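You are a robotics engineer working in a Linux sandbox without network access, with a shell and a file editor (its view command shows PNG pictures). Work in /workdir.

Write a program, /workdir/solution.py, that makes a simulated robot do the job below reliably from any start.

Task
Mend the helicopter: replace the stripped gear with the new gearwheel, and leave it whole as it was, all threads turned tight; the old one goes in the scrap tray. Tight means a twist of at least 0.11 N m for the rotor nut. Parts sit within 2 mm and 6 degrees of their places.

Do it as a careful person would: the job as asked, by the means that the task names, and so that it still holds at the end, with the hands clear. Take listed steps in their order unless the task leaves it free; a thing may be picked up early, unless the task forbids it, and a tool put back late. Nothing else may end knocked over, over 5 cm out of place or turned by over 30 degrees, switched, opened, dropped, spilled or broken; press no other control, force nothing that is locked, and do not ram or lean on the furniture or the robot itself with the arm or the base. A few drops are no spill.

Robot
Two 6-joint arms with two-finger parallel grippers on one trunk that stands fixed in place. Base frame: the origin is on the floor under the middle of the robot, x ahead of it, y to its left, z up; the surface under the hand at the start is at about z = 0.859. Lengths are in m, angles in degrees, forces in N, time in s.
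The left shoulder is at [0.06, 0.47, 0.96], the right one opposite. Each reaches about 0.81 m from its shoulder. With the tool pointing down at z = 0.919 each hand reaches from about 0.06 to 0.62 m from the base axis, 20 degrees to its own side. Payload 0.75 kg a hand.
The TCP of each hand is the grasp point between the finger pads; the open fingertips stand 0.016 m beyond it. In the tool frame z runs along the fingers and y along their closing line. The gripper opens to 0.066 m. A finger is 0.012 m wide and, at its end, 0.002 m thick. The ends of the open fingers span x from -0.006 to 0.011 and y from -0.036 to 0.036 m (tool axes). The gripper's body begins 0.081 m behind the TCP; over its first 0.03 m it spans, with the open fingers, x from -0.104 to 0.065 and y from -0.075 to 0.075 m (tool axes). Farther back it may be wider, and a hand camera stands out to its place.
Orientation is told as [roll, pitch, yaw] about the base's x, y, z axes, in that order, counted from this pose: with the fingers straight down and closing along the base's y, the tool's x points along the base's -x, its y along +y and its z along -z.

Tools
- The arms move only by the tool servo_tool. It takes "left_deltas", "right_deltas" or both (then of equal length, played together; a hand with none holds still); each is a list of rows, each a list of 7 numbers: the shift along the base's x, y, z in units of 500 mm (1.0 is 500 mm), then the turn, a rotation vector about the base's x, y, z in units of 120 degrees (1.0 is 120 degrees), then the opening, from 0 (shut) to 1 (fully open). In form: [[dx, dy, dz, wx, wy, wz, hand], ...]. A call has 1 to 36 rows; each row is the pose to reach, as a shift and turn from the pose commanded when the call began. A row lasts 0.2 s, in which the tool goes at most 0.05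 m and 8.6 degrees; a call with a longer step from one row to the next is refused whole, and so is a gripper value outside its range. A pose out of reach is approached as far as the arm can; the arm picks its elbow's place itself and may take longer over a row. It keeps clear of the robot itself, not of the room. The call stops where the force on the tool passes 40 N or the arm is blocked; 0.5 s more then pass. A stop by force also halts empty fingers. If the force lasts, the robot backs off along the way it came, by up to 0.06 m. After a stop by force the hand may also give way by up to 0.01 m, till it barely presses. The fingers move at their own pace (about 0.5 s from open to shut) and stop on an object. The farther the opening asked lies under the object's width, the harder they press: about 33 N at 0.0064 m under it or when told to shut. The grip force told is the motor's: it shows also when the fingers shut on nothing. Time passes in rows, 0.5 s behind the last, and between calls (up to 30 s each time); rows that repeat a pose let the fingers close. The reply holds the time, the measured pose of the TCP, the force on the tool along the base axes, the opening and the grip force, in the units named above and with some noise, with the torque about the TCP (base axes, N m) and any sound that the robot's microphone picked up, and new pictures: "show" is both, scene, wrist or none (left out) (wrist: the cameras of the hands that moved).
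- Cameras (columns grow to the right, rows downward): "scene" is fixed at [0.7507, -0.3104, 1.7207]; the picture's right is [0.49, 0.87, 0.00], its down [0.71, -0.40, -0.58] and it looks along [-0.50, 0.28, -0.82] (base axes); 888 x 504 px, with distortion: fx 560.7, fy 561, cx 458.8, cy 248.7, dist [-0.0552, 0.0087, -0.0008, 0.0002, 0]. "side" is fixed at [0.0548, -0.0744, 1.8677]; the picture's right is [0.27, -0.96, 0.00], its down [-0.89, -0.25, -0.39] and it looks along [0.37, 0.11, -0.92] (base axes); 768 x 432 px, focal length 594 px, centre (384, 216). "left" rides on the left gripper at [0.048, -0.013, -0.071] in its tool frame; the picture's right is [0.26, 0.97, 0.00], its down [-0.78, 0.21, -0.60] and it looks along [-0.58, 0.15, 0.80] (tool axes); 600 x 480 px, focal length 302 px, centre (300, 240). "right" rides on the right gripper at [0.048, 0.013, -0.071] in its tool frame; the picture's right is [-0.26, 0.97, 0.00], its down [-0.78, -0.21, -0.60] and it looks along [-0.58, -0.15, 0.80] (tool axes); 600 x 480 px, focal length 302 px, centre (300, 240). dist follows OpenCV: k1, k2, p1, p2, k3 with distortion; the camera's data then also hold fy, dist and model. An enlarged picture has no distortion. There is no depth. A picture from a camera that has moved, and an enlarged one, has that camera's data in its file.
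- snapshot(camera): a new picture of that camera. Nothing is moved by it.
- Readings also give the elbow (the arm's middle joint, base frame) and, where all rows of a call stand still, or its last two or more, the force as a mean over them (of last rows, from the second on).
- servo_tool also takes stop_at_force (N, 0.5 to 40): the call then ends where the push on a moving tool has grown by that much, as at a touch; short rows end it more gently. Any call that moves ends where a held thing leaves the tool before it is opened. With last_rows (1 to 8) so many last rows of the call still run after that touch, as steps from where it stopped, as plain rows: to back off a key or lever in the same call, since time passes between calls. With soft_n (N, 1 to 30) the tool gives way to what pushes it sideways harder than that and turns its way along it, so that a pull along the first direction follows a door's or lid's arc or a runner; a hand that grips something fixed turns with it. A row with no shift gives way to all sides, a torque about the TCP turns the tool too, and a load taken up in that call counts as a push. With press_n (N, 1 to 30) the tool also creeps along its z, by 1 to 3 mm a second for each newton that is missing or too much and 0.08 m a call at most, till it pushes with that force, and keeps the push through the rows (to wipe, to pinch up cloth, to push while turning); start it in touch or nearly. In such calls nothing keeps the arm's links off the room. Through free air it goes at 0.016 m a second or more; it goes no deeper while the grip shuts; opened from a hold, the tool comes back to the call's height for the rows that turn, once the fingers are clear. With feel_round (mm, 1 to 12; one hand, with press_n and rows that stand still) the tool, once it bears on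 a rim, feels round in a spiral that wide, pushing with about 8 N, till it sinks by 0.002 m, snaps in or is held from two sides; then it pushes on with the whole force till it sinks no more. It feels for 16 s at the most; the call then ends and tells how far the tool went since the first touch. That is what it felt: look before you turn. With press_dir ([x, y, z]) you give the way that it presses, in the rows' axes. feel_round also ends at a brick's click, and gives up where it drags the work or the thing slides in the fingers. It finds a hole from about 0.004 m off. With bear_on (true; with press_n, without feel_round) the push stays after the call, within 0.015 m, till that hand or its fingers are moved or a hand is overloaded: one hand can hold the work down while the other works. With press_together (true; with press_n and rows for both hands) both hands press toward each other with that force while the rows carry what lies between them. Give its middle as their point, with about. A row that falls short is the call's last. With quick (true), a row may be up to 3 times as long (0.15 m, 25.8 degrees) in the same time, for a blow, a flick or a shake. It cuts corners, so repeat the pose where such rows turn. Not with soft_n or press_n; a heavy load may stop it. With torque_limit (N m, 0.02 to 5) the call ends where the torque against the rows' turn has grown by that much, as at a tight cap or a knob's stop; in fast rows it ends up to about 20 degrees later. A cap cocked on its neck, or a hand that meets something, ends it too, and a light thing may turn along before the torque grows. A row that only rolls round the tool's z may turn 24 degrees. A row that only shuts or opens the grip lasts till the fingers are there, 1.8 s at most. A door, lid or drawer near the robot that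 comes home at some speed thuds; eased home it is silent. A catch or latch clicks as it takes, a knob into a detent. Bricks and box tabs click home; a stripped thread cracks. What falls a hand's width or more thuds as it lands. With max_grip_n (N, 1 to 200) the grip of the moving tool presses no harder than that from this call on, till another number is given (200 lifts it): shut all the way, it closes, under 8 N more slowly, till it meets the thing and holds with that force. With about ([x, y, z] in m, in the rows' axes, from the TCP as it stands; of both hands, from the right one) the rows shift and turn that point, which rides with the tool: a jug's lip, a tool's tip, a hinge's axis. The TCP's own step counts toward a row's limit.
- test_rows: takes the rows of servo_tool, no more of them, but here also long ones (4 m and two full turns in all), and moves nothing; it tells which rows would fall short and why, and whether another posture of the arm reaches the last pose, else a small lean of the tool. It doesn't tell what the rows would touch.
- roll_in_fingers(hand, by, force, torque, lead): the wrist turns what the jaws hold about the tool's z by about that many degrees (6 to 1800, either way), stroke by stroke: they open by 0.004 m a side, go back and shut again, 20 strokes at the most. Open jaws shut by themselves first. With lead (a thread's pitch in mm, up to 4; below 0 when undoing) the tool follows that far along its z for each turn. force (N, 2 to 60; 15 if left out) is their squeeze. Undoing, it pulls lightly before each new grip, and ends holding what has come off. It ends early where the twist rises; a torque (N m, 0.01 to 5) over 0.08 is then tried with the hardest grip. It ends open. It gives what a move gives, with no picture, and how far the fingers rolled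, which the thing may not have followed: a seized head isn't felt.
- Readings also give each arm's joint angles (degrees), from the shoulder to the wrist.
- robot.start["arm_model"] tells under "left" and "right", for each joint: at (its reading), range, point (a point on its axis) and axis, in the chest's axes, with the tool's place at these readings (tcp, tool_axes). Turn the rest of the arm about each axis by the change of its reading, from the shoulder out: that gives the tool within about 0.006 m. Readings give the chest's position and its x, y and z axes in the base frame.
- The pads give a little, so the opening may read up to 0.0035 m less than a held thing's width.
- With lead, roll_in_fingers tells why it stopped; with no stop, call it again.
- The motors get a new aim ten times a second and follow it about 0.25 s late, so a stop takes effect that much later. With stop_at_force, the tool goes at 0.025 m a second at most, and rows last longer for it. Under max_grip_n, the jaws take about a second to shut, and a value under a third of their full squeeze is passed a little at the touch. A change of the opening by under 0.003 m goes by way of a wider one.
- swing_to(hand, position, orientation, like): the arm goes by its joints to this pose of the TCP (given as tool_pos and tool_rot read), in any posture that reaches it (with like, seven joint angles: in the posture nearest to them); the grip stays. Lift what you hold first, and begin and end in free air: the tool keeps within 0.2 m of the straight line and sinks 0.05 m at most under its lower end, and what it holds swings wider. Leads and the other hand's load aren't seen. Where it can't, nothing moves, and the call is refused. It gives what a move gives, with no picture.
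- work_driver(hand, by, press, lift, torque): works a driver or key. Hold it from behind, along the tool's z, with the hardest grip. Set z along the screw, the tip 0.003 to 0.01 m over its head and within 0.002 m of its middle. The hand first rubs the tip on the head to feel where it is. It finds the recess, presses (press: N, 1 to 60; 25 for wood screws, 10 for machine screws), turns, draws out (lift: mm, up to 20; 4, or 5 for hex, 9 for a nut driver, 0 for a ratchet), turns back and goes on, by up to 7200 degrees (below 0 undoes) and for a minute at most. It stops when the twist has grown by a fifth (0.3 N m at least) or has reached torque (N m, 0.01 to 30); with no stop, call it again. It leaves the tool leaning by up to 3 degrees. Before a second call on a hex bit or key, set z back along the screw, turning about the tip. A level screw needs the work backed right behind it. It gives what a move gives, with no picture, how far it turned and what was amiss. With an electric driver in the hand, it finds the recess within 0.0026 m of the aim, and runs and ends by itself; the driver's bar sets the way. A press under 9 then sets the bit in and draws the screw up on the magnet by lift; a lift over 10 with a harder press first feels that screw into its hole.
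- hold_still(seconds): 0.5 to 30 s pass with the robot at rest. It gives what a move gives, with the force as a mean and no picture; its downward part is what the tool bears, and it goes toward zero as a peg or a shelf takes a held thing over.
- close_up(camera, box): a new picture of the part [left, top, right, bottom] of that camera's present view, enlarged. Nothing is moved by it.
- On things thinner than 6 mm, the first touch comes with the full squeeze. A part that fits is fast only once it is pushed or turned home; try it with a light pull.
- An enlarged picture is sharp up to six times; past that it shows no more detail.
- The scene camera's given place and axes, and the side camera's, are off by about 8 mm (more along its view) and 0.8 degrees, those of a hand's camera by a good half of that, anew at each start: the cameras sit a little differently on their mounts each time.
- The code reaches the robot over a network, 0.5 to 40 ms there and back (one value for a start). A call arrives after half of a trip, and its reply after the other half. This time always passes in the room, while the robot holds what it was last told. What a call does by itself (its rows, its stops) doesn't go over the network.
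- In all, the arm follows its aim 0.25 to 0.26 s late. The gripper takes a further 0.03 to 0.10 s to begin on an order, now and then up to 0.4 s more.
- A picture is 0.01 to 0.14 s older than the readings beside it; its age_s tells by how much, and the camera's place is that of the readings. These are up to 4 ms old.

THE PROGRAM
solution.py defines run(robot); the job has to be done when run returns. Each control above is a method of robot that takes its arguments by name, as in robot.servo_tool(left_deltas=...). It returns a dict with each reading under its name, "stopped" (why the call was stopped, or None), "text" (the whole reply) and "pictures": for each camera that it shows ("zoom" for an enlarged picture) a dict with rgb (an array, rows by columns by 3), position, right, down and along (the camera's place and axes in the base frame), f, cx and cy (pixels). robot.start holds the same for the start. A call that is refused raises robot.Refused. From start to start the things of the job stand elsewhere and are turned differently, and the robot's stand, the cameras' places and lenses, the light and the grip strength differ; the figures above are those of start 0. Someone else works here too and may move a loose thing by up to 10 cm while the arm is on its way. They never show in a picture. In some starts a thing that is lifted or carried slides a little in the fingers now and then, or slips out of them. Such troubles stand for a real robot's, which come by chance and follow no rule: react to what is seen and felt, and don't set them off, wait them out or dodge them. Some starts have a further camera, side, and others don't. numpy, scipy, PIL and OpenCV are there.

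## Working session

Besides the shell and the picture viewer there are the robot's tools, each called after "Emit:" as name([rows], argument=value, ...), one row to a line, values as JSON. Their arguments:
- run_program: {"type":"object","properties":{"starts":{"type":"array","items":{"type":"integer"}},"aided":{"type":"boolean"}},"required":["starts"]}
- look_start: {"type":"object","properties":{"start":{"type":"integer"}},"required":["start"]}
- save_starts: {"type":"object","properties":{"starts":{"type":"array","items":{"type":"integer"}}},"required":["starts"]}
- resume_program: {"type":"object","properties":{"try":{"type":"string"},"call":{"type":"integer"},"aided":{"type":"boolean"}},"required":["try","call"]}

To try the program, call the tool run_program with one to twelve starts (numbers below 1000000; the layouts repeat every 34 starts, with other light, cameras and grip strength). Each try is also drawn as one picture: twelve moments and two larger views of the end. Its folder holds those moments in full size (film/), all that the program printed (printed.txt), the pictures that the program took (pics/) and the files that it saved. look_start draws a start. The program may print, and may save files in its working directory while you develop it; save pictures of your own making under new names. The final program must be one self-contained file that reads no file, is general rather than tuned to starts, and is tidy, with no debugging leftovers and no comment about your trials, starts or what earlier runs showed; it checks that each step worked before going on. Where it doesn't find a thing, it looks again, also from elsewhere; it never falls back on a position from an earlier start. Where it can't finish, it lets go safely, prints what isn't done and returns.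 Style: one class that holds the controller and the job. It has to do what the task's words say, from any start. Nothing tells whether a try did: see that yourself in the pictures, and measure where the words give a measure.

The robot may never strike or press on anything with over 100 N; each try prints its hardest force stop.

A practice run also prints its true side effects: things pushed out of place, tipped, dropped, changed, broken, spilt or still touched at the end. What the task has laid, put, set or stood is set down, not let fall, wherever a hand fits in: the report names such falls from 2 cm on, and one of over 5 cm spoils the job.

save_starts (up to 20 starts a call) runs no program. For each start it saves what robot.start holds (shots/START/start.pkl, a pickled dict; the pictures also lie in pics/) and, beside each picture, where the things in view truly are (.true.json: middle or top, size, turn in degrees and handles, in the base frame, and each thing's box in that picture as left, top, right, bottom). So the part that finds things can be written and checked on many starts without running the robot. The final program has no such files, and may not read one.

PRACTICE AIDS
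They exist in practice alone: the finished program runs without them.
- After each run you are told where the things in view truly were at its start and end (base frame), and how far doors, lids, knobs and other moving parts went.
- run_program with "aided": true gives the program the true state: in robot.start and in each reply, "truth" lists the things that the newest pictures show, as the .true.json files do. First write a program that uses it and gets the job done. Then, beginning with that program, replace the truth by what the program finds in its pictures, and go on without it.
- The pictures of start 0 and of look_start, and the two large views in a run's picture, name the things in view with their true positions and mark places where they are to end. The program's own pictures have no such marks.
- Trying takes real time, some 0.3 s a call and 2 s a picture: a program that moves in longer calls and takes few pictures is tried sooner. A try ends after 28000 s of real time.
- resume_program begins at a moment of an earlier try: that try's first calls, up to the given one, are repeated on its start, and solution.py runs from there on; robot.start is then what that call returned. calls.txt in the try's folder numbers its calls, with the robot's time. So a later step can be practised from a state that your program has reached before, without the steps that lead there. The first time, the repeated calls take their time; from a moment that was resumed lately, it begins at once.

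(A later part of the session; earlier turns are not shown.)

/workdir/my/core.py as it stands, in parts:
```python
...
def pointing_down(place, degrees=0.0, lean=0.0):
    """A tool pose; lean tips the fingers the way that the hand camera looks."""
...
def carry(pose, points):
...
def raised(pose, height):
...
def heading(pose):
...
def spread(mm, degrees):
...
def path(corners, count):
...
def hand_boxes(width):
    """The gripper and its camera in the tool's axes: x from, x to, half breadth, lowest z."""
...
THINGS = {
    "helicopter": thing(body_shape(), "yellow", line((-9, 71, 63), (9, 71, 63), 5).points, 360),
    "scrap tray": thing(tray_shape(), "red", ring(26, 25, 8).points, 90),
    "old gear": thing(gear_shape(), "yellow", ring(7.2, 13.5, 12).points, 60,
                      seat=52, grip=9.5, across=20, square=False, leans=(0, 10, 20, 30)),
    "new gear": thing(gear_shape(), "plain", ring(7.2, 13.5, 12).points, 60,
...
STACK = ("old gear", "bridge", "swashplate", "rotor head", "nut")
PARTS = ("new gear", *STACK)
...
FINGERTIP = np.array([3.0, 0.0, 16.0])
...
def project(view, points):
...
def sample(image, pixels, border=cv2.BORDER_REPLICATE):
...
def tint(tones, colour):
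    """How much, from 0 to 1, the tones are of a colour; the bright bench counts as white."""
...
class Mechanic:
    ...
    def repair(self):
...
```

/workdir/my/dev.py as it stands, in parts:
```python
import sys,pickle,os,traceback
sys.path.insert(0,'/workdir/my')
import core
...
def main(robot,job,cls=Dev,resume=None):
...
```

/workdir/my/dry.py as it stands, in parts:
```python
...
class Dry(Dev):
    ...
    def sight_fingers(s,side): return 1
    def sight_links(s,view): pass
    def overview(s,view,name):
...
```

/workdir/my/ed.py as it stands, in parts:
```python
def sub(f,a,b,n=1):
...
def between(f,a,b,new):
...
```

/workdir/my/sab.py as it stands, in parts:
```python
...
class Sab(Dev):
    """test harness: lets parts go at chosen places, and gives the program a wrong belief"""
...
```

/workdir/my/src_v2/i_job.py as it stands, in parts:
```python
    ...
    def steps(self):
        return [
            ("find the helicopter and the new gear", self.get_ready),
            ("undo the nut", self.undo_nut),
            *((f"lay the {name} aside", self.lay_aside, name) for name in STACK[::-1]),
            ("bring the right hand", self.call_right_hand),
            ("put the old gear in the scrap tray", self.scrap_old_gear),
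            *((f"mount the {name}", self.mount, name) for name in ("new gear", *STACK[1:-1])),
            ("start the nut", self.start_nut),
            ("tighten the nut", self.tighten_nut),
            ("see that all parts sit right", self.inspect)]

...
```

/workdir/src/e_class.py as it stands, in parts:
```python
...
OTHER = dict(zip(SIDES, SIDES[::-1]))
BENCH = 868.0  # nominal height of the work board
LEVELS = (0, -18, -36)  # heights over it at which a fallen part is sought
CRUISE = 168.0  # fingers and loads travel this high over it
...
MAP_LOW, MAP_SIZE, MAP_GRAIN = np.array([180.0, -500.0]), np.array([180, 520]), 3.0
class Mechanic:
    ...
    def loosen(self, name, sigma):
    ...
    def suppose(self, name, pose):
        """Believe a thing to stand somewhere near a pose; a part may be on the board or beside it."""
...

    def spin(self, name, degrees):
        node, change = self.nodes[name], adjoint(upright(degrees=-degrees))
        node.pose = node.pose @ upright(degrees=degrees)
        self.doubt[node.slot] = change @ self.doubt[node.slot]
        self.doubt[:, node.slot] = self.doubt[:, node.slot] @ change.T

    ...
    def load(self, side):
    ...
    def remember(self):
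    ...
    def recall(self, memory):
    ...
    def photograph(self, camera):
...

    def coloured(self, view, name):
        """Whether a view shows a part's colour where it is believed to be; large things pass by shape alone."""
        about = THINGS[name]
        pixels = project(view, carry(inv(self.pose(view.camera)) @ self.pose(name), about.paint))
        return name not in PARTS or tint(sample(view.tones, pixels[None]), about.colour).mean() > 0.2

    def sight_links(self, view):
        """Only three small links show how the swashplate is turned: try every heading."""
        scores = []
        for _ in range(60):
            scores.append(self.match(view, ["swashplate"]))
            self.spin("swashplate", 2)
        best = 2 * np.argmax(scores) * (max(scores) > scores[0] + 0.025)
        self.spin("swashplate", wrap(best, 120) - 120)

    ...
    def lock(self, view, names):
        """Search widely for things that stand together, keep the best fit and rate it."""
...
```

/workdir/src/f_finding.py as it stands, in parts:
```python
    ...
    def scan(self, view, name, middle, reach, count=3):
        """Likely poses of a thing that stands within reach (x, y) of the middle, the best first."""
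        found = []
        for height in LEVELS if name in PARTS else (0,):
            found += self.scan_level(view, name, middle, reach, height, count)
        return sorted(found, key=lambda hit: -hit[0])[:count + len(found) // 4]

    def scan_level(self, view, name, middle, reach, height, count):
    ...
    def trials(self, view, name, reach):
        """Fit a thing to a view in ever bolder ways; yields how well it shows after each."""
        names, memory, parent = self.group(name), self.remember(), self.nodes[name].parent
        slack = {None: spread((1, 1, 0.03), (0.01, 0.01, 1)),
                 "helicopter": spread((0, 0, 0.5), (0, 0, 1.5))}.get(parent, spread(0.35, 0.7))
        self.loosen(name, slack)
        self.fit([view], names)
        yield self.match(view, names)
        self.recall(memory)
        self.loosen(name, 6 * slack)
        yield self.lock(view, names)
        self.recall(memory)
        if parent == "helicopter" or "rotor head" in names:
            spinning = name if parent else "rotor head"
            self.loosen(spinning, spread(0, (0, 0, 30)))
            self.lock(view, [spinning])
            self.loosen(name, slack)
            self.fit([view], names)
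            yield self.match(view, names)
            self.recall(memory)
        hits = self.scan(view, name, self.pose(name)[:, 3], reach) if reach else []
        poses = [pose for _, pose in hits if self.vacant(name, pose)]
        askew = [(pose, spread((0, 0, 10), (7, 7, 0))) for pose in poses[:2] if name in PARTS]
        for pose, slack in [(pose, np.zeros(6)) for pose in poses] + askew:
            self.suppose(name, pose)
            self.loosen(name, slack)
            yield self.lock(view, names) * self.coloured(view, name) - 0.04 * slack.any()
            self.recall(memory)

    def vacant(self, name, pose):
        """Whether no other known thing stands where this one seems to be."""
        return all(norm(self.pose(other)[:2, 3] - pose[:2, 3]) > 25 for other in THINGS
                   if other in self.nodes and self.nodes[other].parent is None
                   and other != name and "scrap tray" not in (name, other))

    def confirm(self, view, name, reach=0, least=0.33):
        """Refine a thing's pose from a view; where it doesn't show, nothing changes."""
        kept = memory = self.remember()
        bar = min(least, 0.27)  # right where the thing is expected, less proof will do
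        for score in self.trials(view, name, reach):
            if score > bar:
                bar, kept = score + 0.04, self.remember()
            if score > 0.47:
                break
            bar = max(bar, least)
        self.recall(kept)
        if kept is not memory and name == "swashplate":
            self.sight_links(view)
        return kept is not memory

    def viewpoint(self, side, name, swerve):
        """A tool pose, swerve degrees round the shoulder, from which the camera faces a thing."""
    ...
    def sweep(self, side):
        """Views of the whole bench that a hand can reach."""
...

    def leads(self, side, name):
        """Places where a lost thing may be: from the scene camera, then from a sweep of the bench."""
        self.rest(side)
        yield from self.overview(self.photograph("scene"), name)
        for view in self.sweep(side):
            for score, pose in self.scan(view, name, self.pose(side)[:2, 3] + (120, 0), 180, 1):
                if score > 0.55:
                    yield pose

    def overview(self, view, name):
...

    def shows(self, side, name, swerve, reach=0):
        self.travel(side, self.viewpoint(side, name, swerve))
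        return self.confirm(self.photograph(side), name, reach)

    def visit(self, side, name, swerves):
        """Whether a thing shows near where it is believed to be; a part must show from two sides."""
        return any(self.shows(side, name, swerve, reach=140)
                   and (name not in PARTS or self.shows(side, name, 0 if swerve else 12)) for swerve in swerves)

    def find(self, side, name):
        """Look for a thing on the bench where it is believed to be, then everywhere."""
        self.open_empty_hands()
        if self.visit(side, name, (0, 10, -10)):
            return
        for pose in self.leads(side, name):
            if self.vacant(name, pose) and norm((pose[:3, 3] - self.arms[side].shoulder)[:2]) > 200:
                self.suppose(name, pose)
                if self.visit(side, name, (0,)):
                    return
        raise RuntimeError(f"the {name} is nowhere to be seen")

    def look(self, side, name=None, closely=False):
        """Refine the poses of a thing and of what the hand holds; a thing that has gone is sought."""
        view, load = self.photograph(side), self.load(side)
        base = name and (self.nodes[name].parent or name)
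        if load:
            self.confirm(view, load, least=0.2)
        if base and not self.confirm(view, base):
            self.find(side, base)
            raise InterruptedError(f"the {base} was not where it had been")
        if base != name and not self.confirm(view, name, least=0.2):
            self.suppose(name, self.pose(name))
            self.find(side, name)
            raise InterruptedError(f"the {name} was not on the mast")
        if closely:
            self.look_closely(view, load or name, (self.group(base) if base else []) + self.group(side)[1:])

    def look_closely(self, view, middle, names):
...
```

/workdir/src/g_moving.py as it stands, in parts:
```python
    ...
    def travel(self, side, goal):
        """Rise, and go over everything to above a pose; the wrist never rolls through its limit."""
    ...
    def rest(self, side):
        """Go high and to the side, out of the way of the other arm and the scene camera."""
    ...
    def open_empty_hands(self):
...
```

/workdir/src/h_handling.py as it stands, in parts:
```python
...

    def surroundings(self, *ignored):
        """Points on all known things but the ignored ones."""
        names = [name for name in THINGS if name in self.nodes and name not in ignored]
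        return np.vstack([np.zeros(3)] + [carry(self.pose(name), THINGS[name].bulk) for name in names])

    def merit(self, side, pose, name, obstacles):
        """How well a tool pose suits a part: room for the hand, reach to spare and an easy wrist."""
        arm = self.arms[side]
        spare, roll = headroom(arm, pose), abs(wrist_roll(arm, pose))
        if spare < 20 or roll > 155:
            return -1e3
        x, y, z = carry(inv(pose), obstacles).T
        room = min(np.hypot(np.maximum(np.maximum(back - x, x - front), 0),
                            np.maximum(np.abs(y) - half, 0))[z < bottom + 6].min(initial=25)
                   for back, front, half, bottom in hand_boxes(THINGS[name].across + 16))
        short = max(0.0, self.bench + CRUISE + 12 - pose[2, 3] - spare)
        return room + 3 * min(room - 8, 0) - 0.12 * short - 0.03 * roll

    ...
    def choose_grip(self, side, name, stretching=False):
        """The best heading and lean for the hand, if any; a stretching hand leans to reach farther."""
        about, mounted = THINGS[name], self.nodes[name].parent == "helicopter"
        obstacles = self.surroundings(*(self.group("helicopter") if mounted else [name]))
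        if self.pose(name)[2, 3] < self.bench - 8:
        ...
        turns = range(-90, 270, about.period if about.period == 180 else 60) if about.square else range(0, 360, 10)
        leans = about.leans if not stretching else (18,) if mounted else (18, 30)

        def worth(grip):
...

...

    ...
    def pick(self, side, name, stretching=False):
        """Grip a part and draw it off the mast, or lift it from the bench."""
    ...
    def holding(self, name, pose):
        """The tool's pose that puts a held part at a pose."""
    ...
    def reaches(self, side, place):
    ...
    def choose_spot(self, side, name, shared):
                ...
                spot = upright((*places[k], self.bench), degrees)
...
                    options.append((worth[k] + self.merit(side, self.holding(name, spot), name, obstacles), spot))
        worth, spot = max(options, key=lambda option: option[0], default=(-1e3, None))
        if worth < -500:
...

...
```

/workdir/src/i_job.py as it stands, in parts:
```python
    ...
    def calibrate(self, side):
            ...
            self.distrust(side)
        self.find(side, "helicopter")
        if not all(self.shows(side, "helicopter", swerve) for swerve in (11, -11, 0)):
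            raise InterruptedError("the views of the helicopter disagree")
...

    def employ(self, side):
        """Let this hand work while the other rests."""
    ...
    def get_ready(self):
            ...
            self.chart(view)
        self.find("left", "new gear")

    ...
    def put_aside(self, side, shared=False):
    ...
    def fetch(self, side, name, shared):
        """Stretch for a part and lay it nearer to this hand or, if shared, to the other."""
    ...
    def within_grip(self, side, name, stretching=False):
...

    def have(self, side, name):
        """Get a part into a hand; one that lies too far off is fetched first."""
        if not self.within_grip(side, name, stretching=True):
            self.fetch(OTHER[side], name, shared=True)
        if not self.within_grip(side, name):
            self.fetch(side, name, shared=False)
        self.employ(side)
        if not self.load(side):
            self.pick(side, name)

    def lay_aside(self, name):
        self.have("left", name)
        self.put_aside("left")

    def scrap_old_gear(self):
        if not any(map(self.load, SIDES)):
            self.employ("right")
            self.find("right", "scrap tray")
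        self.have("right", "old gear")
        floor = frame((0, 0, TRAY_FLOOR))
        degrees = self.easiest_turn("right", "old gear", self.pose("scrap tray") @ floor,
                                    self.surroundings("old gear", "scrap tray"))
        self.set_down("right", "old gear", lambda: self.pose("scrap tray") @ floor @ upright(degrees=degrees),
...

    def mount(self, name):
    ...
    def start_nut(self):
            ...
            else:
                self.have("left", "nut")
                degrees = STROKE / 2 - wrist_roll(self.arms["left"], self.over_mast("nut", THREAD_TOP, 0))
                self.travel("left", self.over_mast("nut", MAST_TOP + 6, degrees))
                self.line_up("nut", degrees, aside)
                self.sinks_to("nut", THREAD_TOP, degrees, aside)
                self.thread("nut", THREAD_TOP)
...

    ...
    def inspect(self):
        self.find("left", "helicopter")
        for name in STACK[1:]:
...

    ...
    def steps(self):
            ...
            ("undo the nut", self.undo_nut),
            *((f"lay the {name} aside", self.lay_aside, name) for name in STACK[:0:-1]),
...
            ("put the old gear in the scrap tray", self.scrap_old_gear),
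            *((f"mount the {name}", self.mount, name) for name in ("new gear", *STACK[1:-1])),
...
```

```bash
cd /workdir; cat > /tmp/e5.py <<'E'
import sys; sys.path.insert(0,'/workdir/my')
from ed import *
e,f,g,h,i=['src/'+n for n in ('e_class.py','f_finding.py','g_moving.py','h_handling.py','i_job.py')]
between(e,'''    def coloured(''','''    def sight_links(''','''    def coloured(self, view, name):
        """Whether a small loose part shows its colour where it is believed to be; others pass by shape."""
        about = THINGS[name]
        if self.nodes[name].parent or np.abs(about.bulk).max() > 100:
            return True
        pixels = project(view, carry(inv(self.pose(view.camera)) @ self.pose(name), about.paint))
        return name not in PARTS or tint(sample(view.tones, pixels[None]), about.colour).mean() > 0.2

'''.replace('''        if self.nodes[name].parent or np.abs(about.bulk).max() > 100:''','''        if name not in PARTS or name == "rotor head" or self.nodes[name].parent:''').replace('return name not in PARTS or tint','return tint'))
sub(e,'''    def spin(self''','''    def lost(self, name):
        slot = self.nodes[name].slot
        return self.doubt[slot, slot][0, 0] > 10 ** 2

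    def spin(self''')
between(f,'''        hits = self.scan(view, name, self.pose(name)[:, 3], reach)''','''    def vacant(''','''        hits = self.scan(view, name, self.pose(name)[:, 3], reach) if reach else []
        poses = [pose for _, pose in hits if self.vacant(name, pose)]
        askew = [self.pose(name)] + poses[:2] if name in PARTS and not parent else []
        for pose, lean in [(pose, 0) for pose in poses] + [(pose, 8) for pose in askew]:
            self.suppose(name, pose)
            self.loosen(name, spread((0, 0, lean), (lean, lean, 0)))
            yield self.lock(view, names) - 0.005 * lean
            self.recall(memory)

''')
sub(f,'''            if score > bar:
                bar, kept = score + 0.04, self.remember()
            if score > 0.47:
                break
''','''            if score > bar and self.coloured(view, name):
                bar, kept = score + 0.04, self.remember()
                if score > 0.47:
                    break
''')
between(f,'''    def leads(''','''    def look(''','''    def overview(self, view, name):
        return [pose for _, pose in self.scan(view, name, (380, 200), np.array([280, 720]))]

    def leads(self, name):
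        """Places where a lost thing may be: from the scene camera, then from sweeps of the bench."""
        self.rest(self.working)
        yield from self.overview(self.photograph("scene"), name)
        for side in SIDES if name in PARTS else [self.working]:
            if name in PARTS:
                self.employ(side)
            hits = [hit for view in self.sweep(side)
                    for hit in self.scan(view, name, self.pose(side)[:2, 3] + (120, 0), 180, 1)]
            yield from (pose for score, pose in sorted(hits, key=lambda hit: -hit[0])[:4] if score > 0.5)

    def shows(self, name, swerve, reach=0):
        self.travel(self.working, self.viewpoint(self.working, name, swerve))
        return self.confirm(self.photograph(self.working), name, reach)

    def visit(self, name, swerves):
        """Whether a thing shows near where it is believed to be; a part must show from two sides."""
        distances = {side: norm((self.pose(name)[:3, 3] - arm.shoulder)[:2]) for side, arm in self.arms.items()}
        if min(distances.values()) < 200:
            return False
        if name in PARTS:
            self.employ(min(SIDES, key=lambda side: distances[side] - 150 * (side == self.working)))
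        return any(self.shows(name, swerve, reach=140)
                   and (name not in PARTS or self.shows(name, 0 if swerve else 12)) for swerve in swerves)

    def find(self, name):
        """Look for a thing on the bench where it is believed to be, then everywhere."""
        self.open_empty_hands()
        if self.visit(name, (0, 10, -10)):
            return
        for pose in self.leads(name):
            if self.vacant(name, pose):
                self.suppose(name, pose)
                if self.visit(name, (0,)):
                    return
        raise RuntimeError(f"the {name} is nowhere to be seen")

''')
sub(f,'self.find(side, base)','self.find(base)'); sub(f,'self.find(side, name)','self.find(name)')
sub(i,'self.find(side, "helicopter")','self.find("helicopter")'); sub(i,'self.shows(side, "helicopter", swerve)','self.shows("helicopter", swerve)')
sub(i,'self.find("left", "new gear")','self.find("new gear")'); sub(i,'self.find("right", "scrap tray")','self.find("scrap tray")'); sub(i,'self.find("left", "helicopter")','self.find("helicopter")')
between(h,'''    def surroundings(''','''    def merit(''','''    def surroundings(self, *ignored):
        """Points on all known things but the ignored ones, and under them, for the hand comes from above."""
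        names = [name for name in THINGS if name in self.nodes and name not in ignored]
        points = np.vstack([np.zeros(3)] + [carry(self.pose(name), THINGS[name].bulk) for name in names])
        return np.vstack([points] + [points[points[:, 2] > self.bench + drop] - (0, 0, drop) for drop in (30, 60, 90)])

''')
between(h,'''        room = min(np.hypot(''','''        short = max(''','''        room = min(np.max([back - x, x - front, np.abs(y) - half], axis=0)[z < bottom + 6].min(initial=25)
                   for back, front, half, bottom in hand_boxes(THINGS[name].across + 16))
        if room < -3:
            return -1e3
''')
sub(h,'''        leans = about.leans if not stretching else (18,) if mounted else (18, 30)
''','''        stretching |= (side, name) == ("left", "old gear")  # it has to go to the middle of the bench
        leans = about.leans if not stretching else (18,) if mounted else (18, 30)
''')
between(i,'''    def have(''','''    def scrap_old_gear(''','''    def have(self, side, name):
        """Get a part into a hand; one that has fallen is found, uncovered and fetched as needed."""
        if self.load(side) not in (None, name):
            self.put_aside(side)
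        if self.lost(name):
            self.find(name)
        if not self.within_grip(side, name, stretching=True):
            if name == "nut" and self.nodes["rotor head"].parent and not self.within_grip(OTHER[side], name, True):
                self.lay_aside("rotor head")
                return self.have(side, name)
            self.fetch(OTHER[side], name, shared=True)
        if not self.within_grip(side, name):
            self.fetch(side, name, shared=False)
        self.employ(side)
        if not self.load(side):
            self.pick(side, name)

    def lay_aside(self, name):
        self.have("left", name)
        self.put_aside("left", shared=name == "old gear")

''')
sub(i,'''for name in STACK[:0:-1]),
            ("take off the old gear", self.fetch, "left", "old gear", True),
''','''for name in STACK[::-1]),
''')
sub(i,'''                self.have("left", "nut")
''','''                self.have("left", "nut")
                while self.nodes["rotor head"].parent != "helicopter":  # it came off to uncover the nut
                    self.mount("rotor head")
                    self.have("left", "nut")
''')
E
python3 /tmp/e5.py; bash my/build.sh; cd my; python3 dry.py 0 2 7 13 23| cut -c1-700
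```

```text
spot (left, nut, False) [ 56. 244.] 180;
spot (left, nut, False) [ 88. 231.] -150;
spot (left, nut, False) [ 83. 235.] -120;grip (left, nut) None;grip (left, nut) None;grip (left, nut, False) None;grip (left, nut, True) (0, 30);grip (left, nut) None;grip (left, nut) None;grip (left, nut, False) None;grip (left, nut, True) (0, 30);grip (left, nut) None;grip (left, nut) None;grip (left, nut, False) None;grip (left, nut, True) (0, 30);grip (left, nut) None;grip (left, nut) None;grip (left, nut, False) None;grip (left, nut, True) (0, 30);grip (left, nut) None;grip (left, nut) None;grip (left, nut, False) None;grip (left, nut, True) (0, 30);grip (left, nut) None;grip (left, nut) None;grip (left, nut, False) None;grip (left, nut, True) (0, 30);grip (left, nut) None;grip (left, n
spot (left, nut, False) [ 88. 231.] -150;grip (left, nut) None;grip (left, nut, True) None;grip (right, nut) None;grip (right, nut, True) None;grip (left, rotor head, False) (-90, 0);spot (left, rotor head, False) [-20. 339.] 0;grip (left, nut) None;grip (left, nut, True) None;grip (right, nut, True) None;
spot (left, nut, False) [ 74. 244.] -150;
Stopped: the nut is nowhere to be seen. Not done: lay the nut aside; lay the rotor head aside; lay the swashplate aside; lay the bridge aside; lay the old gear aside; put the old gear in the scrap tray; mount the new gear; mount the bridge; mount the swashplate; mount the rotor head; start the nut; tighten the nut; see that all parts sit right.
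0 calls 217 pics 56 t 340 cpu 18
Stopped: the nut is nowhere to be seen. Not done: lay the nut aside; lay the rotor head aside; lay the swashplate aside; lay the bridge aside; lay the old gear aside; put the old gear in the scrap tray; mount the new gear; mount the bridge; mount the swashplate; mount the rotor head; start the nut; tighten the nut; see that all parts sit right.
2 calls 220 pics 56 t 340 cpu 16
Trying again: the nut was not where it had been.
Trying again: the nut was not where it had been.
Trying again: the nut was not where it had been.
Trying again: the nut was not where it had been.
Trying again: the nut was not where it had been.
Trying again: the nut was not where it had been.
Trying again: the nut was not where it had been.
Trying again: the nut was not where it had been.
Trying again: the nut was not where it had been.
Trying again: the nut was not where it had been.
Stopped: it went wrong again and again. Not done: lay the nut aside; lay the rotor head aside; lay the swashplate aside; lay the bridge aside; lay the old gear aside; put the old gear in the scrap tray; mount the new gear; mount the bridge; mount the swashplate; mount the rotor head; start the nut; tighten the nut; see that all parts sit right.
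7 calls 747 pics 289 t 1393 cpu 104
Trying again: the nut was not where it had been.
Stopped: the nut is out of reach. Not done: lay the nut aside; lay the rotor head aside; lay the swashplate aside; lay the bridge aside; lay the old gear aside; put the old gear in the scrap tray; mount the new gear; mount the bridge; mount the swashplate; mount the rotor head; start the nut; tighten the nut; see that all parts sit right.
13 calls 287 pics 83 t 468 cpu 27
Stopped: the nut is nowhere to be seen. Not done: lay the nut aside; lay the rotor head aside; lay the swashplate aside; lay the bridge aside; lay the old gear aside; put the old gear in the scrap tray; mount the new gear; mount the bridge; mount the swashplate; mount the rotor head; start the nut; tighten the nut; see that all parts sit right.
23 calls 220 pics 57 t 336 cpu 17
```

```bash
cd /workdir; sed -i 's/^    def sight_links(s,view): pass/&\n    def coloured(s,*a): return True/' my/dry.py; cd my; python3 dry.py 0 2 23 2>&1| cut -c1-620
cat > /workdir/solution.py <<'E'
import sys; sys.path.insert(0,'/workdir/my')
from sab import *
Sab.plan={'nut':[('rel',25,120,160,0)],'rotor head':[('rel',-30,90,165,15)],'swashplate':[('rel',-160,150,10,35),('right',400,-150,20,20)],'bridge':[('abs',190,170,0,30),('rel',-30,20,165,60)],'old gear':[('rel',-20,-60,150,0)]}
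Sab.last=8
def run(robot): main(robot,lambda m:m.repair(),Sab)
E
```

```text
spot (left, nut, False) [ 56. 244.] 180;grip (left, rotor head, False) (-90, 0);spot (left, rotor head, False) [-16. 343.] 0;grip (left, swashplate, False) (-90, 0);spot (left, swashplate, False) [ 65. 127.] 90;grip (left, bridge, False) (-90, 0);spot (left, bridge, False) [110. 190.] 0;grip (left, old gear, False) (320, 18);spot (left, old gear, True) [ -88. -116.] -30;grip (right, old gear, False) (60, 10);grip (left, new gear, False) (330, 0);grip (left, bridge, False) (-90, 0);grip (left, swashplate, False) (-90, 0);grip (left, rotor head, False) (-90, 0);grip (left, nut, False) (0, 0);
spot (left, nut, False) [ 88. 231.] -150;grip (left, rotor head, False) (-90, 0);spot (left, rotor head, False) [-20. 339.] 0;grip (left, swashplate, False) (-90, 0);spot (left, swashplate, False) [ 70. 132.] 90;grip (left, bridge, False) (-90, 0);spot (left, bridge, False) [ 52. 447.] 180;grip (left, old gear, False) (310, 18);spot (left, old gear, True) [-83. -66.] 0;grip (right, old gear, False) (50, 20);grip (left, new gear, False) (310, 0);grip (left, bridge, False) (-90, 0);grip (left, swashplate, False) (-90, 0);grip (left, rotor head, False) (-90, 0);grip (left, nut, False) (310, 0);
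spot (left, nut, False) [ 74. 244.] -150;grip (left, rotor head, False) (-90, 0);spot (left, rotor head, False) [  2. 343.] 0;grip (left, swashplate, False) (-90, 0);spot (left, swashplate, False) [ 65. 127.] 90;grip (left, bridge, False) (-90, 0);spot (left, bridge, False) [-97.  82.] 0;grip (left, old gear, False) (320, 18);spot (left, old gear, True) [ -88. -116.] -30;grip (right, old gear, False) (60, 10);grip (left, new gear, False) (330, 0);grip (left, bridge, False) (-90, 0);grip (left, swashplate, False) (-90, 0);grip (left, rotor head, False) (-90, 0);grip (left, nut, False) (350, 0);
Stopped: the nut does not take the thread. Not done: start the nut; tighten the nut; see that all parts sit right.
0 calls 606 pics 167 t 1082 cpu 51
Stopped: the nut does not take the thread. Not done: start the nut; tighten the nut; see that all parts sit right.
2 calls 615 pics 167 t 1098 cpu 44
Stopped: the nut does not take the thread. Not done: start the nut; tighten the nut; see that all parts sit right.
23 calls 608 pics 167 t 1079 cpu 44
```

Emit:
run_program(starts=[2,23,9], aided=true)

```text
start 2: the program ran to its end; ended at 360 s after 203 calls; force stops 0; side effects: none; picture: runs/024_start2/film.png
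truly, at the start (base frame, m): gearwheel middle [0.278, 0.238, 0.876], turned 64.0 degrees; bearing bridge middle [0.398, 0.07, 0.945], turned -90.0 degrees; swashplate middle [0.398, 0.07, 0.961], turned -90.0 degrees; rotor head middle [0.398, 0.07, 0.985], turned -90.0 degrees; rotor nut middle [0.398, 0.07, 1.006], turned -90.0 degrees; stripped gear middle [0.398, 0.07, 0.928], turned -90.0 degrees; scrap tray top [0.363, -0.315, 0.872], turned -90.0 degrees; model helicopter middle [0.398, -0.008, 0.938], turned -90.0 degrees; scrap tray middle [0.363, -0.315, 0.881], turned -90.0 degrees; brass wool ball middle [0.57, -0.09, 0.888], turned -90.0 degrees; nut driver middle [0.555, 0.22, 0.877], turned 180.0 degrees; speed controller board middle [0.59, 0.09, 0.882], turned -90.0 degrees
truly, at the end (base frame, m): gearwheel middle [0.278, 0.24, 0.876], turned 61.0 degrees; bearing bridge middle [0.394, 0.075, 0.945], turned -91.0 degrees; swashplate middle [0.394, 0.075, 0.961], turned -91.0 degrees; rotor head middle [0.339, 0.207, 0.883], turned -83.0 degrees; rotor nut middle [0.416, 0.193, 0.874], turned 135.0 degrees; stripped gear middle [0.394, 0.074, 0.928], turned -95.0 degrees; scrap tray top [0.363, -0.315, 0.872], turned -90.0 degrees; white battery minus lead middle [0.559, 0.583, 0.872]; scrap tray middle [0.363, -0.315, 0.881], turned -90.0 degrees; flight battery middle [0.558, 0.679, 0.883], turned -91.0 degrees; white battery plus lead middle [0.566, 0.583, 0.872]; white battery plug middle [0.557, 0.51, 0.872], turned 179.0 degrees; tape measure hook middle [0.517, 0.834, 0.881], slid to -0.0 (shut 0.0, open 0.05); tape measure middle [0.504, 0.854, 0.881], turned -114.0 degrees; orange battery minus lead middle [0.629, 0.623, 0.872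]; orange battery plug middle [0.631, 0.55, 0.872], turned -178.0 degrees
truly, parts that move: tape measure hook slides from 0 (shut) to 50 (open) mm: -0 at the start, -0 to -0 on the way, -0 at the end; pitch stick turns from 0 (shut) to 27 (open) degrees: -0 at the start, -0 to -0 on the way, -0 at the end; roll gimbal turns from 0 (shut) to 25 (open) degrees: 0 at the start, 0 to 0 on the way, 0 at the end; drone battery socket turns from 0 (shut) to 25 (open) degrees: -0 at the start, -0 to -0 on the way, -0 at the end; rear left motor turns from 0 (shut) to 360 (open) degrees: -0 at the start, -0 to -0 on the way, -0 at the end; temperature dial turns from 0 (shut) to 240 (open) degrees: 0 at the start, 0 to 0 on the way, 0 at the end; transmitter power switch turns from -12 (shut) to 12 (open) degrees: -12 at the start, -12 to -12 on the way, -12 at the end; throttle stick turns from -27 (shut) to 27 (open) degrees: -27 at the start, -27 to -27 on the way, -27 at the end
165 DROPPED nut [0.416, 0.193, 0.874] 135.0 0
Trying again: test drop.
188 DROPPED rotor head [0.339, 0.207, 0.883] -83.0 1
Trying again: test drop.
Stopped: the nut is out of reach. Not done: lay the nut aside; lay the rotor head aside; lay the swashplate aside; lay the bridge aside; lay the old gear aside; put the old gear in the scrap tray.

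start 23: the program ran to its end; ended at 323 s after 186 calls; force stops 0; side effects: none; picture: runs/024_start23/film.png
truly, at the start (base frame, m): gearwheel middle [0.35, 0.325, 0.876], turned -56.0 degrees; bearing bridge middle [0.448, 0.12, 0.945], turned -90.0 degrees; swashplate middle [0.448, 0.12, 0.961], turned -90.0 degrees; rotor head middle [0.448, 0.12, 0.985], turned -90.0 degrees; rotor nut middle [0.448, 0.12, 1.006], turned -90.0 degrees; stripped gear middle [0.448, 0.12, 0.928], turned -90.0 degrees; scrap tray top [0.413, -0.265, 0.872], turned -90.0 degrees; model helicopter middle [0.448, 0.042, 0.938], turned -90.0 degrees; scrap tray middle [0.413, -0.265, 0.881], turned -90.0 degrees; brass wool ball middle [0.62, -0.04, 0.888], turned -90.0 degrees; nut driver middle [0.605, 0.27, 0.877], turned 180.0 degrees; speed controller board middle [0.64, 0.14, 0.882], turned -90.0 degrees
truly, at the end (base frame, m): gearwheel middle [0.35, 0.325, 0.876], turned -56.0 degrees; bearing bridge middle [0.442, 0.123, 0.945], turned -89.0 degrees; swashplate middle [0.442, 0.123, 0.961], turned -89.0 degrees; rotor head middle [0.442, 0.123, 0.985], turned -87.0 degrees; rotor nut middle [0.468, 0.336, 0.874], turned 162.0 degrees; stripped gear middle [0.442, 0.123, 0.928], turned -89.0 degrees; scrap tray top [0.413, -0.265, 0.872], turned -90.0 degrees; white battery plug middle [0.607, 0.56, 0.872], turned 179.0 degrees; white battery minus lead middle [0.609, 0.633, 0.872]; white battery plus lead middle [0.616, 0.633, 0.872]; scrap tray middle [0.413, -0.265, 0.881], turned -90.0 degrees; flight battery middle [0.608, 0.729, 0.883], turned -91.0 degrees
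truly, parts that move: pitch stick turns from 0 (shut) to 27 (open) degrees: -0 at the start, -0 to -0 on the way, -0 at the end; roll gimbal turns from 0 (shut) to 25 (open) degrees: 0 at the start, 0 to 0 on the way, 0 at the end; tape measure hook slides from 0 (shut) to 50 (open) mm: -0 at the start, -0 to -0 on the way, -0 at the end; rear left motor turns from 0 (shut) to 360 (open) degrees: -0 at the start, -0 to -0 on the way, -0 at the end; soldering station switch turns from -12 (shut) to 12 (open) degrees: -12 at the start, -12 to -12 on the way, -12 at the end; temperature dial turns from 0 (shut) to 240 (open) degrees: 0 at the start, 0 to 0 on the way, 0 at the end; transmitter power switch turns from -12 (shut) to 12 (open) degrees: -12 at the start, -12 to -12 on the way, -12 at the end; throttle stick turns from -27 (shut) to 27 (open) degrees: -27 at the start, -27 to -27 on the way, -27 at the end
145 SLIP nut g 6.6 height 165 on mast [ 23. 120.] moved (tool x,y) [63. -3.] ([0.495, 0.192, 0.875], 2)
Trying again: the nut slipped out of the fingers.
Stopped: the nut is out of reach. Not done: lay the nut aside; lay the rotor head aside; lay the swashplate aside; lay the bridge aside; lay the old gear aside; put the old gear in the scrap tray.

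start 9: the program ran to its end; ended at 357 s after 199 calls; force stops 0; side effects: none; picture: runs/024_start9/film.png
truly, at the start (base frame, m): gearwheel middle [0.431, 0.344, 0.876], turned 110.0 degrees; bearing bridge middle [0.398, 0.07, 0.945], turned -90.0 degrees; swashplate middle [0.398, 0.07, 0.961], turned -90.0 degrees; rotor head middle [0.398, 0.07, 0.985], turned -90.0 degrees; rotor nut middle [0.398, 0.07, 1.006], turned -90.0 degrees; stripped gear middle [0.398, 0.07, 0.928], turned -90.0 degrees; scrap tray top [0.363, -0.315, 0.872], turned -90.0 degrees; model helicopter middle [0.398, -0.008, 0.938], turned -90.0 degrees; scrap tray middle [0.363, -0.315, 0.881], turned -90.0 degrees; nut driver middle [0.555, 0.22, 0.877], turned 180.0 degrees; brass wool ball middle [0.57, -0.09, 0.888], turned -90.0 degrees; speed controller board middle [0.59, 0.09, 0.882], turned -90.0 degrees; flight battery middle [0.615, 0.291, 0.883], turned 91.0 degrees
truly, at the end (base frame, m): gearwheel middle [0.431, 0.344, 0.876], turned 110.0 degrees; bearing bridge middle [0.392, 0.075, 0.945], turned -88.0 degrees; swashplate middle [0.392, 0.075, 0.961], turned -88.0 degrees; rotor head middle [0.333, 0.159, 0.911], turned -102.0 degrees; rotor nut middle [0.408, 0.171, 0.88], turned -148.0 degrees; stripped gear middle [0.392, 0.075, 0.928], turned -88.0 degrees; scrap tray top [0.363, -0.315, 0.872], turned -90.0 degrees; white battery minus lead middle [0.559, 0.583, 0.872]; white battery plug middle [0.557, 0.51, 0.872], turned 179.0 degrees; scrap tray middle [0.363, -0.315, 0.881], turned -90.0 degrees; white battery plus lead middle [0.566, 0.583, 0.872]; flight battery middle [0.558, 0.679, 0.883], turned -91.0 degrees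; blue battery plug middle [0.61, 0.46, 0.872], turned 1.0 degrees; orange battery plug middle [0.631, 0.55, 0.872], turned -178.0 degrees; orange battery minus lead middle [0.629, 0.623, 0.872]; tape measure middle [0.504, 0.854, 0.881], turned -114.0 degrees
truly, parts that move: tape measure hook slides from 0 (shut) to 50 (open) mm: -0 at the start, -0 to -0 on the way, -0 at the end; pitch stick turns from 0 (shut) to 27 (open) degrees: -0 at the start, -0 to -0 on the way, -0 at the end; roll gimbal turns from 0 (shut) to 25 (open) degrees: 0 at the start, 0 to 0 on the way, 0 at the end; drone battery socket turns from 0 (shut) to 25 (open) degrees: -0 at the start, -0 to -0 on the way, -0 at the end; rear left motor turns from 0 (shut) to 360 (open) degrees: -0 at the start, -0 to -0 on the way, -0 at the end; temperature dial turns from 0 (shut) to 240 (open) degrees: 0 at the start, 0 to 0 on the way, 0 at the end; transmitter power switch turns from -12 (shut) to 12 (open) degrees: -12 at the start, -12 to -12 on the way, -12 at the end; throttle stick turns from -27 (shut) to 27 (open) degrees: -27 at the start, -27 to -27 on the way, -27 at the end
159 DROPPED nut [0.41, 0.172, 0.881] -148.0 90
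Trying again: test drop.
184 DROPPED rotor head [0.333, 0.159, 0.911] -102.0 28
Trying again: test drop.
Stopped: the nut is out of reach. Not done: lay the nut aside; lay the rotor head aside; lay the swashplate aside; lay the bridge aside; lay the old gear aside; put the old gear in the scrap tray.
```

```bash
cd /workdir; awk '/SLIP/{c++} c>=1' runs/024_start23/trace.txt | grep -v -E 'push miss|settle' | cut -c1-175 | head -40;  awk '/DROPPED/{c++} c>=1' runs/024_start9/trace.txt | grep -v -E 'push miss|settle' | cut -c1-175 | head -12; python3 my/calls.py runs/024_start23 142 146 | cut -c1-250
```

```text
145 SLIP nut g 6.6 height 165 on mast [ 23. 120.] moved (tool x,y) [63. -3.] ([0.495, 0.192, 0.875], 2)
145 TEXT ['heard: thud']
146 MISHAP lay_aside nut the nut slipped out of the fingers
152   see#28 nut in None True [0.11, 0.36, 0.41, 0.33, 0.33, 0.42, 0.32, 0.36, 0.35, 0.42] [478.9 286.6 831.3] h 0.0 t 0.0 [0.495, 0.192, 0.875] 104.0 2
154   see#29 nut in None False [-0.02, 0.0, -0.04] [478.9 286.6 831.3] h 0.0 t 0.0 [0.495, 0.192, 0.875] 104.0 2
156   see#30 nut in None True [-0.01, 0.19, 0.56] [504.4 200.6 864.5] h -0.0 t 0.0 [0.495, 0.192, 0.875] 104.0 2
158   see#31 nut in None True [0.71] [504.2 201.  864.9] h -0.0 t 0.0 [0.495, 0.192, 0.875] 104.0 2
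158 grip ('left', 'nut') None
158 grip ('left', 'nut') None
158 grip ('left', 'nut', False) None
158 grip ('left', 'nut', True) (210, 30)
162   see#32 nut in None True [0.65] [505.5 200.9 867.8] h -0.0 t 0.0 [0.495, 0.192, 0.875] 104.0 2
164   see#33 nut in None True [0.62] [506.1 201.1 868. ] h -0.0 t 0.0 [0.495, 0.192, 0.875] 104.0 2
170   shut tip [56.1  70.01  6.2 ] yaw -149.8 tilt 29.9 F [1.5, -0.8, -0.4] Tz -0.05 w 24.3 g 4.1 
174   see#34 nut in left True [0.67] [ 5.6 -0.2 22.1] h -153.6 t 150.7 [0.495, 0.192, 0.903] 103.0 2
175 spot ('left', 'nut', False) [ 31. 215.] 62
178   see#36 nut in left True [0.62] [ 5.7 -0.2 22.3] h -153.7 t 150.5 [0.467, 0.337, 0.887] 165.0 1
183   see#37 nut in None True [0.57] [478.7 344.3 867.7] h 61.9 t 0.0 [0.468, 0.336, 0.874] 162.0 0
183 grip ('left', 'nut', False) None
183 MISHAP lay_aside nut the nut is out of reach
183 STEP unload left t=314
183 STEP rest left t=314
185 STEP unload right t=321
185 STEP rest right t=321
159 DROPPED nut [0.41, 0.172, 0.881] -148.0 90
159 MISHAP lay_aside nut test drop
162   see#29 nut in None False [0.0, 0.0, 0.17, 0.0, 0.0, 0.0, 0.0, -0.04, -0.04, -0.04] [401.9 127.6 868.1] h 2.2 t 0.0 [0.41, 0.172, 0.881] -148.0 90
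164   see#30 nut in None True [0.26, 0.3, 0.33, 0.28, 0.32, 0.33, 0.35, 0.28, 0.33, 0.31] [413.8 159.4 828.9] h -0.0 t 0.0 [0.41, 0.172, 0.881] -148.0 90
166   see#31 nut in None True [0.0, 0.0, 0.35] [404.5 189.2 829.6] h 0.0 t 5.5 [0.41, 0.172, 0.881] -148.0 90
166 grip ('left', 'nut') None
166 grip ('left', 'nut', True) None
166 grip ('right', 'nut') None
166 grip ('right', 'nut', True) None
166 grip ('left', 'rotor head', False) (-90, 0)
169   see#32 helicopter in None True [0.51] [393.1  75.8 868.3] h 2.2 t 0.0 [0.394, -0.003, 0.938] -88.0 0
169   see#32 rotor head in helicopter True [0.66] [  0.1  -0.1 102. ] h 0.2 t 0.1 [0.392, 0.074, 0.985] -88.0 0
144 servo_tool {'left_deltas': 4, 'max_grip_n': 6.0} 237.6 [0.4423, 0.1279, 1.0332] [3.4, 0.1, 112.3] [40.7, 36.2, 0.0, 41.2, 3.1, 104.0, 153.6] [-12.2, 10.4, -5.8]  (-89.0, 0) ["left joints allow a turn about the tool's z of: [320.0, -20.0]"]
145 servo_tool {'left_deltas': 12} 240.4 [0.4617, 0.2459, 1.0516] [3.3, 0.9, 112.5] [27.8, 21.8, 0.0, 61.6, 3.1, 98.0, 140.7] [-4.3, 2.7, -3.7] stopped in row 12 (left hand): the held thing left the tool; the commanded pose is now the measured one (-
146 hold_still {'seconds': 1.0} 241.9 [0.4625, 0.2458, 1.0517] [3.1, 1.0, 112.5] [27.8, 21.8, 0.0, 61.6, 3.1, 97.8, 140.7] [-2.5, 1.6, -1.9]  (-89.0, 0) []
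```

```bash
cd /workdir; cat > /tmp/e6.py <<'E'
import sys; sys.path.insert(0,'/workdir/my')
from ed import *
e,f,g,h,i=['src/'+n for n in ('e_class.py','f_finding.py','g_moving.py','h_handling.py','i_job.py')]
sub(f,'''        found = []
        for height in LEVELS if name in PARTS else (0,):
            found += self.scan_level(view, name, middle, reach, height, count)
        return sorted(found, key=lambda hit: -hit[0])[:count + len(found) // 4]
''','''        found = self.scan_level(view, name, middle, reach, 0, count)
        if name in PARTS and self.bare.any():
            edge = MAP_LOW[0] + MAP_GRAIN * self.bare.any(0).argmax()
            found += [(score, pose) for depth in DEPTHS
                      for score, pose in self.scan_level(view, name, middle, reach, -depth, count)
                      if pose[0, 3] < edge + 30]
        return sorted(found, key=lambda hit: -hit[0])[:count + 1]
''')
sub(e,'''LEVELS = (0, -18, -36)  # heights over it at which a fallen part is sought''','''DEPTHS = (18, 36)  # how far under it a part is sought that may have fallen over its front edge''')
sub(h,'''                if not shared or self.reaches(OTHER[side], spot[:3, 3]):
                    options.append((worth[k] + self.merit(side, self.holding(name, spot), name, obstacles), spot))
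''','''                hand = self.holding(name, spot)
                again = pointing_down(raised(spot, THINGS[name].grip + FINGERTIP[2])[:3, 3], heading(hand))
                if not shared or self.reaches(OTHER[side], spot[:3, 3]):
                    merit = min(self.merit(side, pose, name, obstacles) for pose in (hand, again)[:2 - shared])
                    options.append((worth[k] + merit, spot))
''')
E
python3 /tmp/e6.py; bash my/build.sh; cd my; python3 dry.py 0 2 23 2>&1| cut -c1-620 | grep spot
cat > /workdir/solution.py <<'E'
import sys; sys.path.insert(0,'/workdir/my')
from sab import *
Sab.plan={'nut':[('rel',-55,100,20,0)],'swashplate':[('rel',-160,150,10,35),('right',400,-150,20,20)],'bridge':[('abs',190,170,0,30),('rel',-30,20,165,60)],'old gear':[('rel',-20,-60,150,0)]}
Sab.last=8
def run(robot): main(robot,lambda m:m.repair(),Sab)
E
```

```text
spot (left, nut, False) [ 65. 244.] -150;grip (left, rotor head, False) (-90, 0);spot (left, rotor head, False) [ -7. 343.] 0;grip (left, swashplate, False) (-90, 0);spot (left, swashplate, False) [ 74. 136.] 90;grip (left, bridge, False) (-90, 0);spot (left, bridge, False) [110. 199.] 180;grip (left, old gear, False) (320, 18);spot (left, old gear, True) [ -88. -116.] -30;grip (right, old gear, False) (60, 10);grip (left, new gear, False) (330, 0);grip (left, bridge, False) (-90, 0);grip (left, swashplate, False) (-90, 0);grip (left, rotor head, False) (-90, 0);grip (left, nut, False) (280, 0);
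spot (left, nut, False) [ 88. 231.] -150;grip (left, rotor head, False) (-90, 0);spot (left, rotor head, False) [-20. 339.] 0;grip (left, swashplate, False) (-90, 0);spot (left, swashplate, False) [ 70. 132.] 90;grip (left, bridge, False) (-90, 0);spot (left, bridge, False) [ 52. 447.] 180;grip (left, old gear, False) (310, 18);spot (left, old gear, True) [-83. -66.] 0;grip (right, old gear, False) (50, 20);grip (left, new gear, False) (310, 0);grip (left, bridge, False) (-90, 0);grip (left, swashplate, False) (-90, 0);grip (left, rotor head, False) (-90, 0);grip (left, nut, False) (310, 0);
spot (left, nut, False) [ 74. 244.] -150;grip (left, rotor head, False) (-90, 0);spot (left, rotor head, False) [  2. 343.] 0;grip (left, swashplate, False) (-90, 0);spot (left, swashplate, False) [ 74. 136.] 90;grip (left, bridge, False) (-90, 0);spot (left, bridge, False) [-88.  82.] 0;grip (left, old gear, False) (320, 18);spot (left, old gear, True) [ -88. -116.] -30;grip (right, old gear, False) (60, 10);grip (left, new gear, False) (330, 0);grip (left, bridge, False) (-90, 0);grip (left, swashplate, False) (-90, 0);grip (left, rotor head, False) (-90, 0);grip (left, nut, False) (350, 0);
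```

Emit:
run_program(starts=[2,23], aided=true)

```text
start 2: the program ran to its end; ended at 430 s after 234 calls; force stops 0; side effects: none; picture: runs/025_start2/film.png
truly, at the start (base frame, m): gearwheel middle [0.278, 0.238, 0.876], turned 64.0 degrees; bearing bridge middle [0.398, 0.07, 0.945], turned -90.0 degrees; swashplate middle [0.398, 0.07, 0.961], turned -90.0 degrees; rotor head middle [0.398, 0.07, 0.985], turned -90.0 degrees; rotor nut middle [0.398, 0.07, 1.006], turned -90.0 degrees; stripped gear middle [0.398, 0.07, 0.928], turned -90.0 degrees; scrap tray top [0.363, -0.315, 0.872], turned -90.0 degrees; model helicopter middle [0.398, -0.008, 0.938], turned -90.0 degrees; scrap tray middle [0.363, -0.315, 0.881], turned -90.0 degrees; brass wool ball middle [0.57, -0.09, 0.888], turned -90.0 degrees; nut driver middle [0.555, 0.22, 0.877], turned 180.0 degrees; speed controller board middle [0.59, 0.09, 0.882], turned -90.0 degrees
truly, at the end (base frame, m): gearwheel middle [0.278, 0.238, 0.876], turned 64.0 degrees; bearing bridge middle [0.395, 0.071, 0.945], turned -87.0 degrees; swashplate middle [0.395, 0.072, 0.961], turned -90.0 degrees; rotor head middle [0.395, 0.071, 0.985], turned -95.0 degrees; rotor nut middle [0.316, 0.189, 0.874], turned -62.0 degrees; stripped gear middle [0.395, 0.071, 0.928], turned -87.0 degrees; scrap tray top [0.363, -0.315, 0.872], turned -90.0 degrees; white battery minus lead middle [0.559, 0.583, 0.872]; white battery plus lead middle [0.566, 0.583, 0.872]; flight battery middle [0.558, 0.679, 0.883], turned -91.0 degrees; white battery plug middle [0.557, 0.51, 0.872], turned 179.0 degrees; scrap tray middle [0.363, -0.315, 0.881], turned -90.0 degrees; tape measure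 hook middle [0.517, 0.834, 0.881], slid to -0.0 (shut 0.0, open 0.05); orange battery minus lead middle [0.629, 0.623, 0.872]; orange battery plug middle [0.631, 0.55, 0.872], turned -178.0 degrees; blue battery plug middle [0.61, 0.46, 0.872], turned 1.0 degrees
truly, parts that move: tape measure hook slides from 0 (shut) to 50 (open) mm: -0 at the start, -0 to -0 on the way, -0 at the end; pitch stick turns from 0 (shut) to 27 (open) degrees: -0 at the start, -0 to -0 on the way, -0 at the end; roll gimbal turns from 0 (shut) to 25 (open) degrees: 0 at the start, 0 to 0 on the way, 0 at the end; drone battery socket turns from 0 (shut) to 25 (open) degrees: -0 at the start, -0 to -0 on the way, -0 at the end; rear left motor turns from 0 (shut) to 360 (open) degrees: -0 at the start, -0 to -0 on the way, -0 at the end; temperature dial turns from 0 (shut) to 240 (open) degrees: 0 at the start, 0 to 0 on the way, 0 at the end
163 DROPPED nut [0.316, 0.189, 0.874] -62.0 180
Trying again: test drop.
Trying again: the nut was not where it had been.
Trying again: the nut was not where it had been.
Trying again: the nut was not where it had been.
Trying again: the nut was not where it had been.
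Trying again: the nut was not where it had been.
Trying again: the nut was not where it had been.
Trying again: the nut was not where it had been.
Trying again: the nut was not where it had been.
Trying again: the nut was not where it had been.
Stopped: it went wrong again and again. Not done: lay the nut aside; lay the rotor head aside; lay the swashplate aside; lay the bridge aside; lay the old gear aside; put the old gear in the scrap tray.

start 23: the program ran to its end; ended at 443 s after 230 calls; force stops 0; side effects: none; picture: runs/025_start23/film.png
truly, at the start (base frame, m): gearwheel middle [0.35, 0.325, 0.876], turned -56.0 degrees; bearing bridge middle [0.448, 0.12, 0.945], turned -90.0 degrees; swashplate middle [0.448, 0.12, 0.961], turned -90.0 degrees; rotor head middle [0.448, 0.12, 0.985], turned -90.0 degrees; rotor nut middle [0.448, 0.12, 1.006], turned -90.0 degrees; stripped gear middle [0.448, 0.12, 0.928], turned -90.0 degrees; scrap tray top [0.413, -0.265, 0.872], turned -90.0 degrees; model helicopter middle [0.448, 0.042, 0.938], turned -90.0 degrees; scrap tray middle [0.413, -0.265, 0.881], turned -90.0 degrees; brass wool ball middle [0.62, -0.04, 0.888], turned -90.0 degrees; nut driver middle [0.605, 0.27, 0.877], turned 180.0 degrees; speed controller board middle [0.64, 0.14, 0.882], turned -90.0 degrees
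truly, at the end (base frame, m): gearwheel middle [0.35, 0.325, 0.876], turned -56.0 degrees; bearing bridge middle [0.445, 0.122, 0.945], turned -90.0 degrees; swashplate middle [0.445, 0.122, 0.961], turned -90.0 degrees; rotor head middle [0.445, 0.122, 0.985], turned -99.0 degrees; rotor nut middle [0.392, 0.224, 0.874], turned 150.0 degrees; stripped gear middle [0.445, 0.123, 0.928], turned -90.0 degrees; scrap tray top [0.413, -0.265, 0.872], turned -90.0 degrees; white battery plug middle [0.607, 0.56, 0.872], turned 179.0 degrees; white battery minus lead middle [0.609, 0.633, 0.872]; white battery plus lead middle [0.616, 0.633, 0.872]; scrap tray middle [0.413, -0.265, 0.881], turned -90.0 degrees; flight battery middle [0.608, 0.729, 0.883], turned -91.0 degrees
truly, parts that move: pitch stick turns from 0 (shut) to 27 (open) degrees: -0 at the start, -0 to -0 on the way, -0 at the end; roll gimbal turns from 0 (shut) to 25 (open) degrees: 0 at the start, 0 to 0 on the way, 0 at the end; tape measure hook slides from 0 (shut) to 50 (open) mm: -0 at the start, -0 to -0 on the way, -0 at the end; rear left motor turns from 0 (shut) to 360 (open) degrees: -0 at the start, -0 to -0 on the way, -0 at the end; soldering station switch turns from -12 (shut) to 12 (open) degrees: -12 at the start, -12 to -12 on the way, -12 at the end; temperature dial turns from 0 (shut) to 240 (open) degrees: 0 at the start, 0 to 0 on the way, 0 at the end; throttle stick turns from -27 (shut) to 27 (open) degrees: -27 at the start, -27 to -27 on the way, -27 at the end
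159 DROPPED nut [0.392, 0.224, 0.874] 150.0 0
Trying again: test drop.
Trying again: the nut was not where it had been.
Trying again: the nut was not where it had been.
Trying again: the nut was not where it had been.
Trying again: the nut was not where it had been.
Trying again: the nut was not where it had been.
Trying again: the nut was not where it had been.
Trying again: the nut was not where it had been.
Trying again: the nut was not where it had been.
Trying again: the nut was not where it had been.
Stopped: it went wrong again and again. Not done: lay the nut aside; lay the rotor head aside; lay the swashplate aside; lay the bridge aside; lay the old gear aside; put the old gear in the scrap tray.
```

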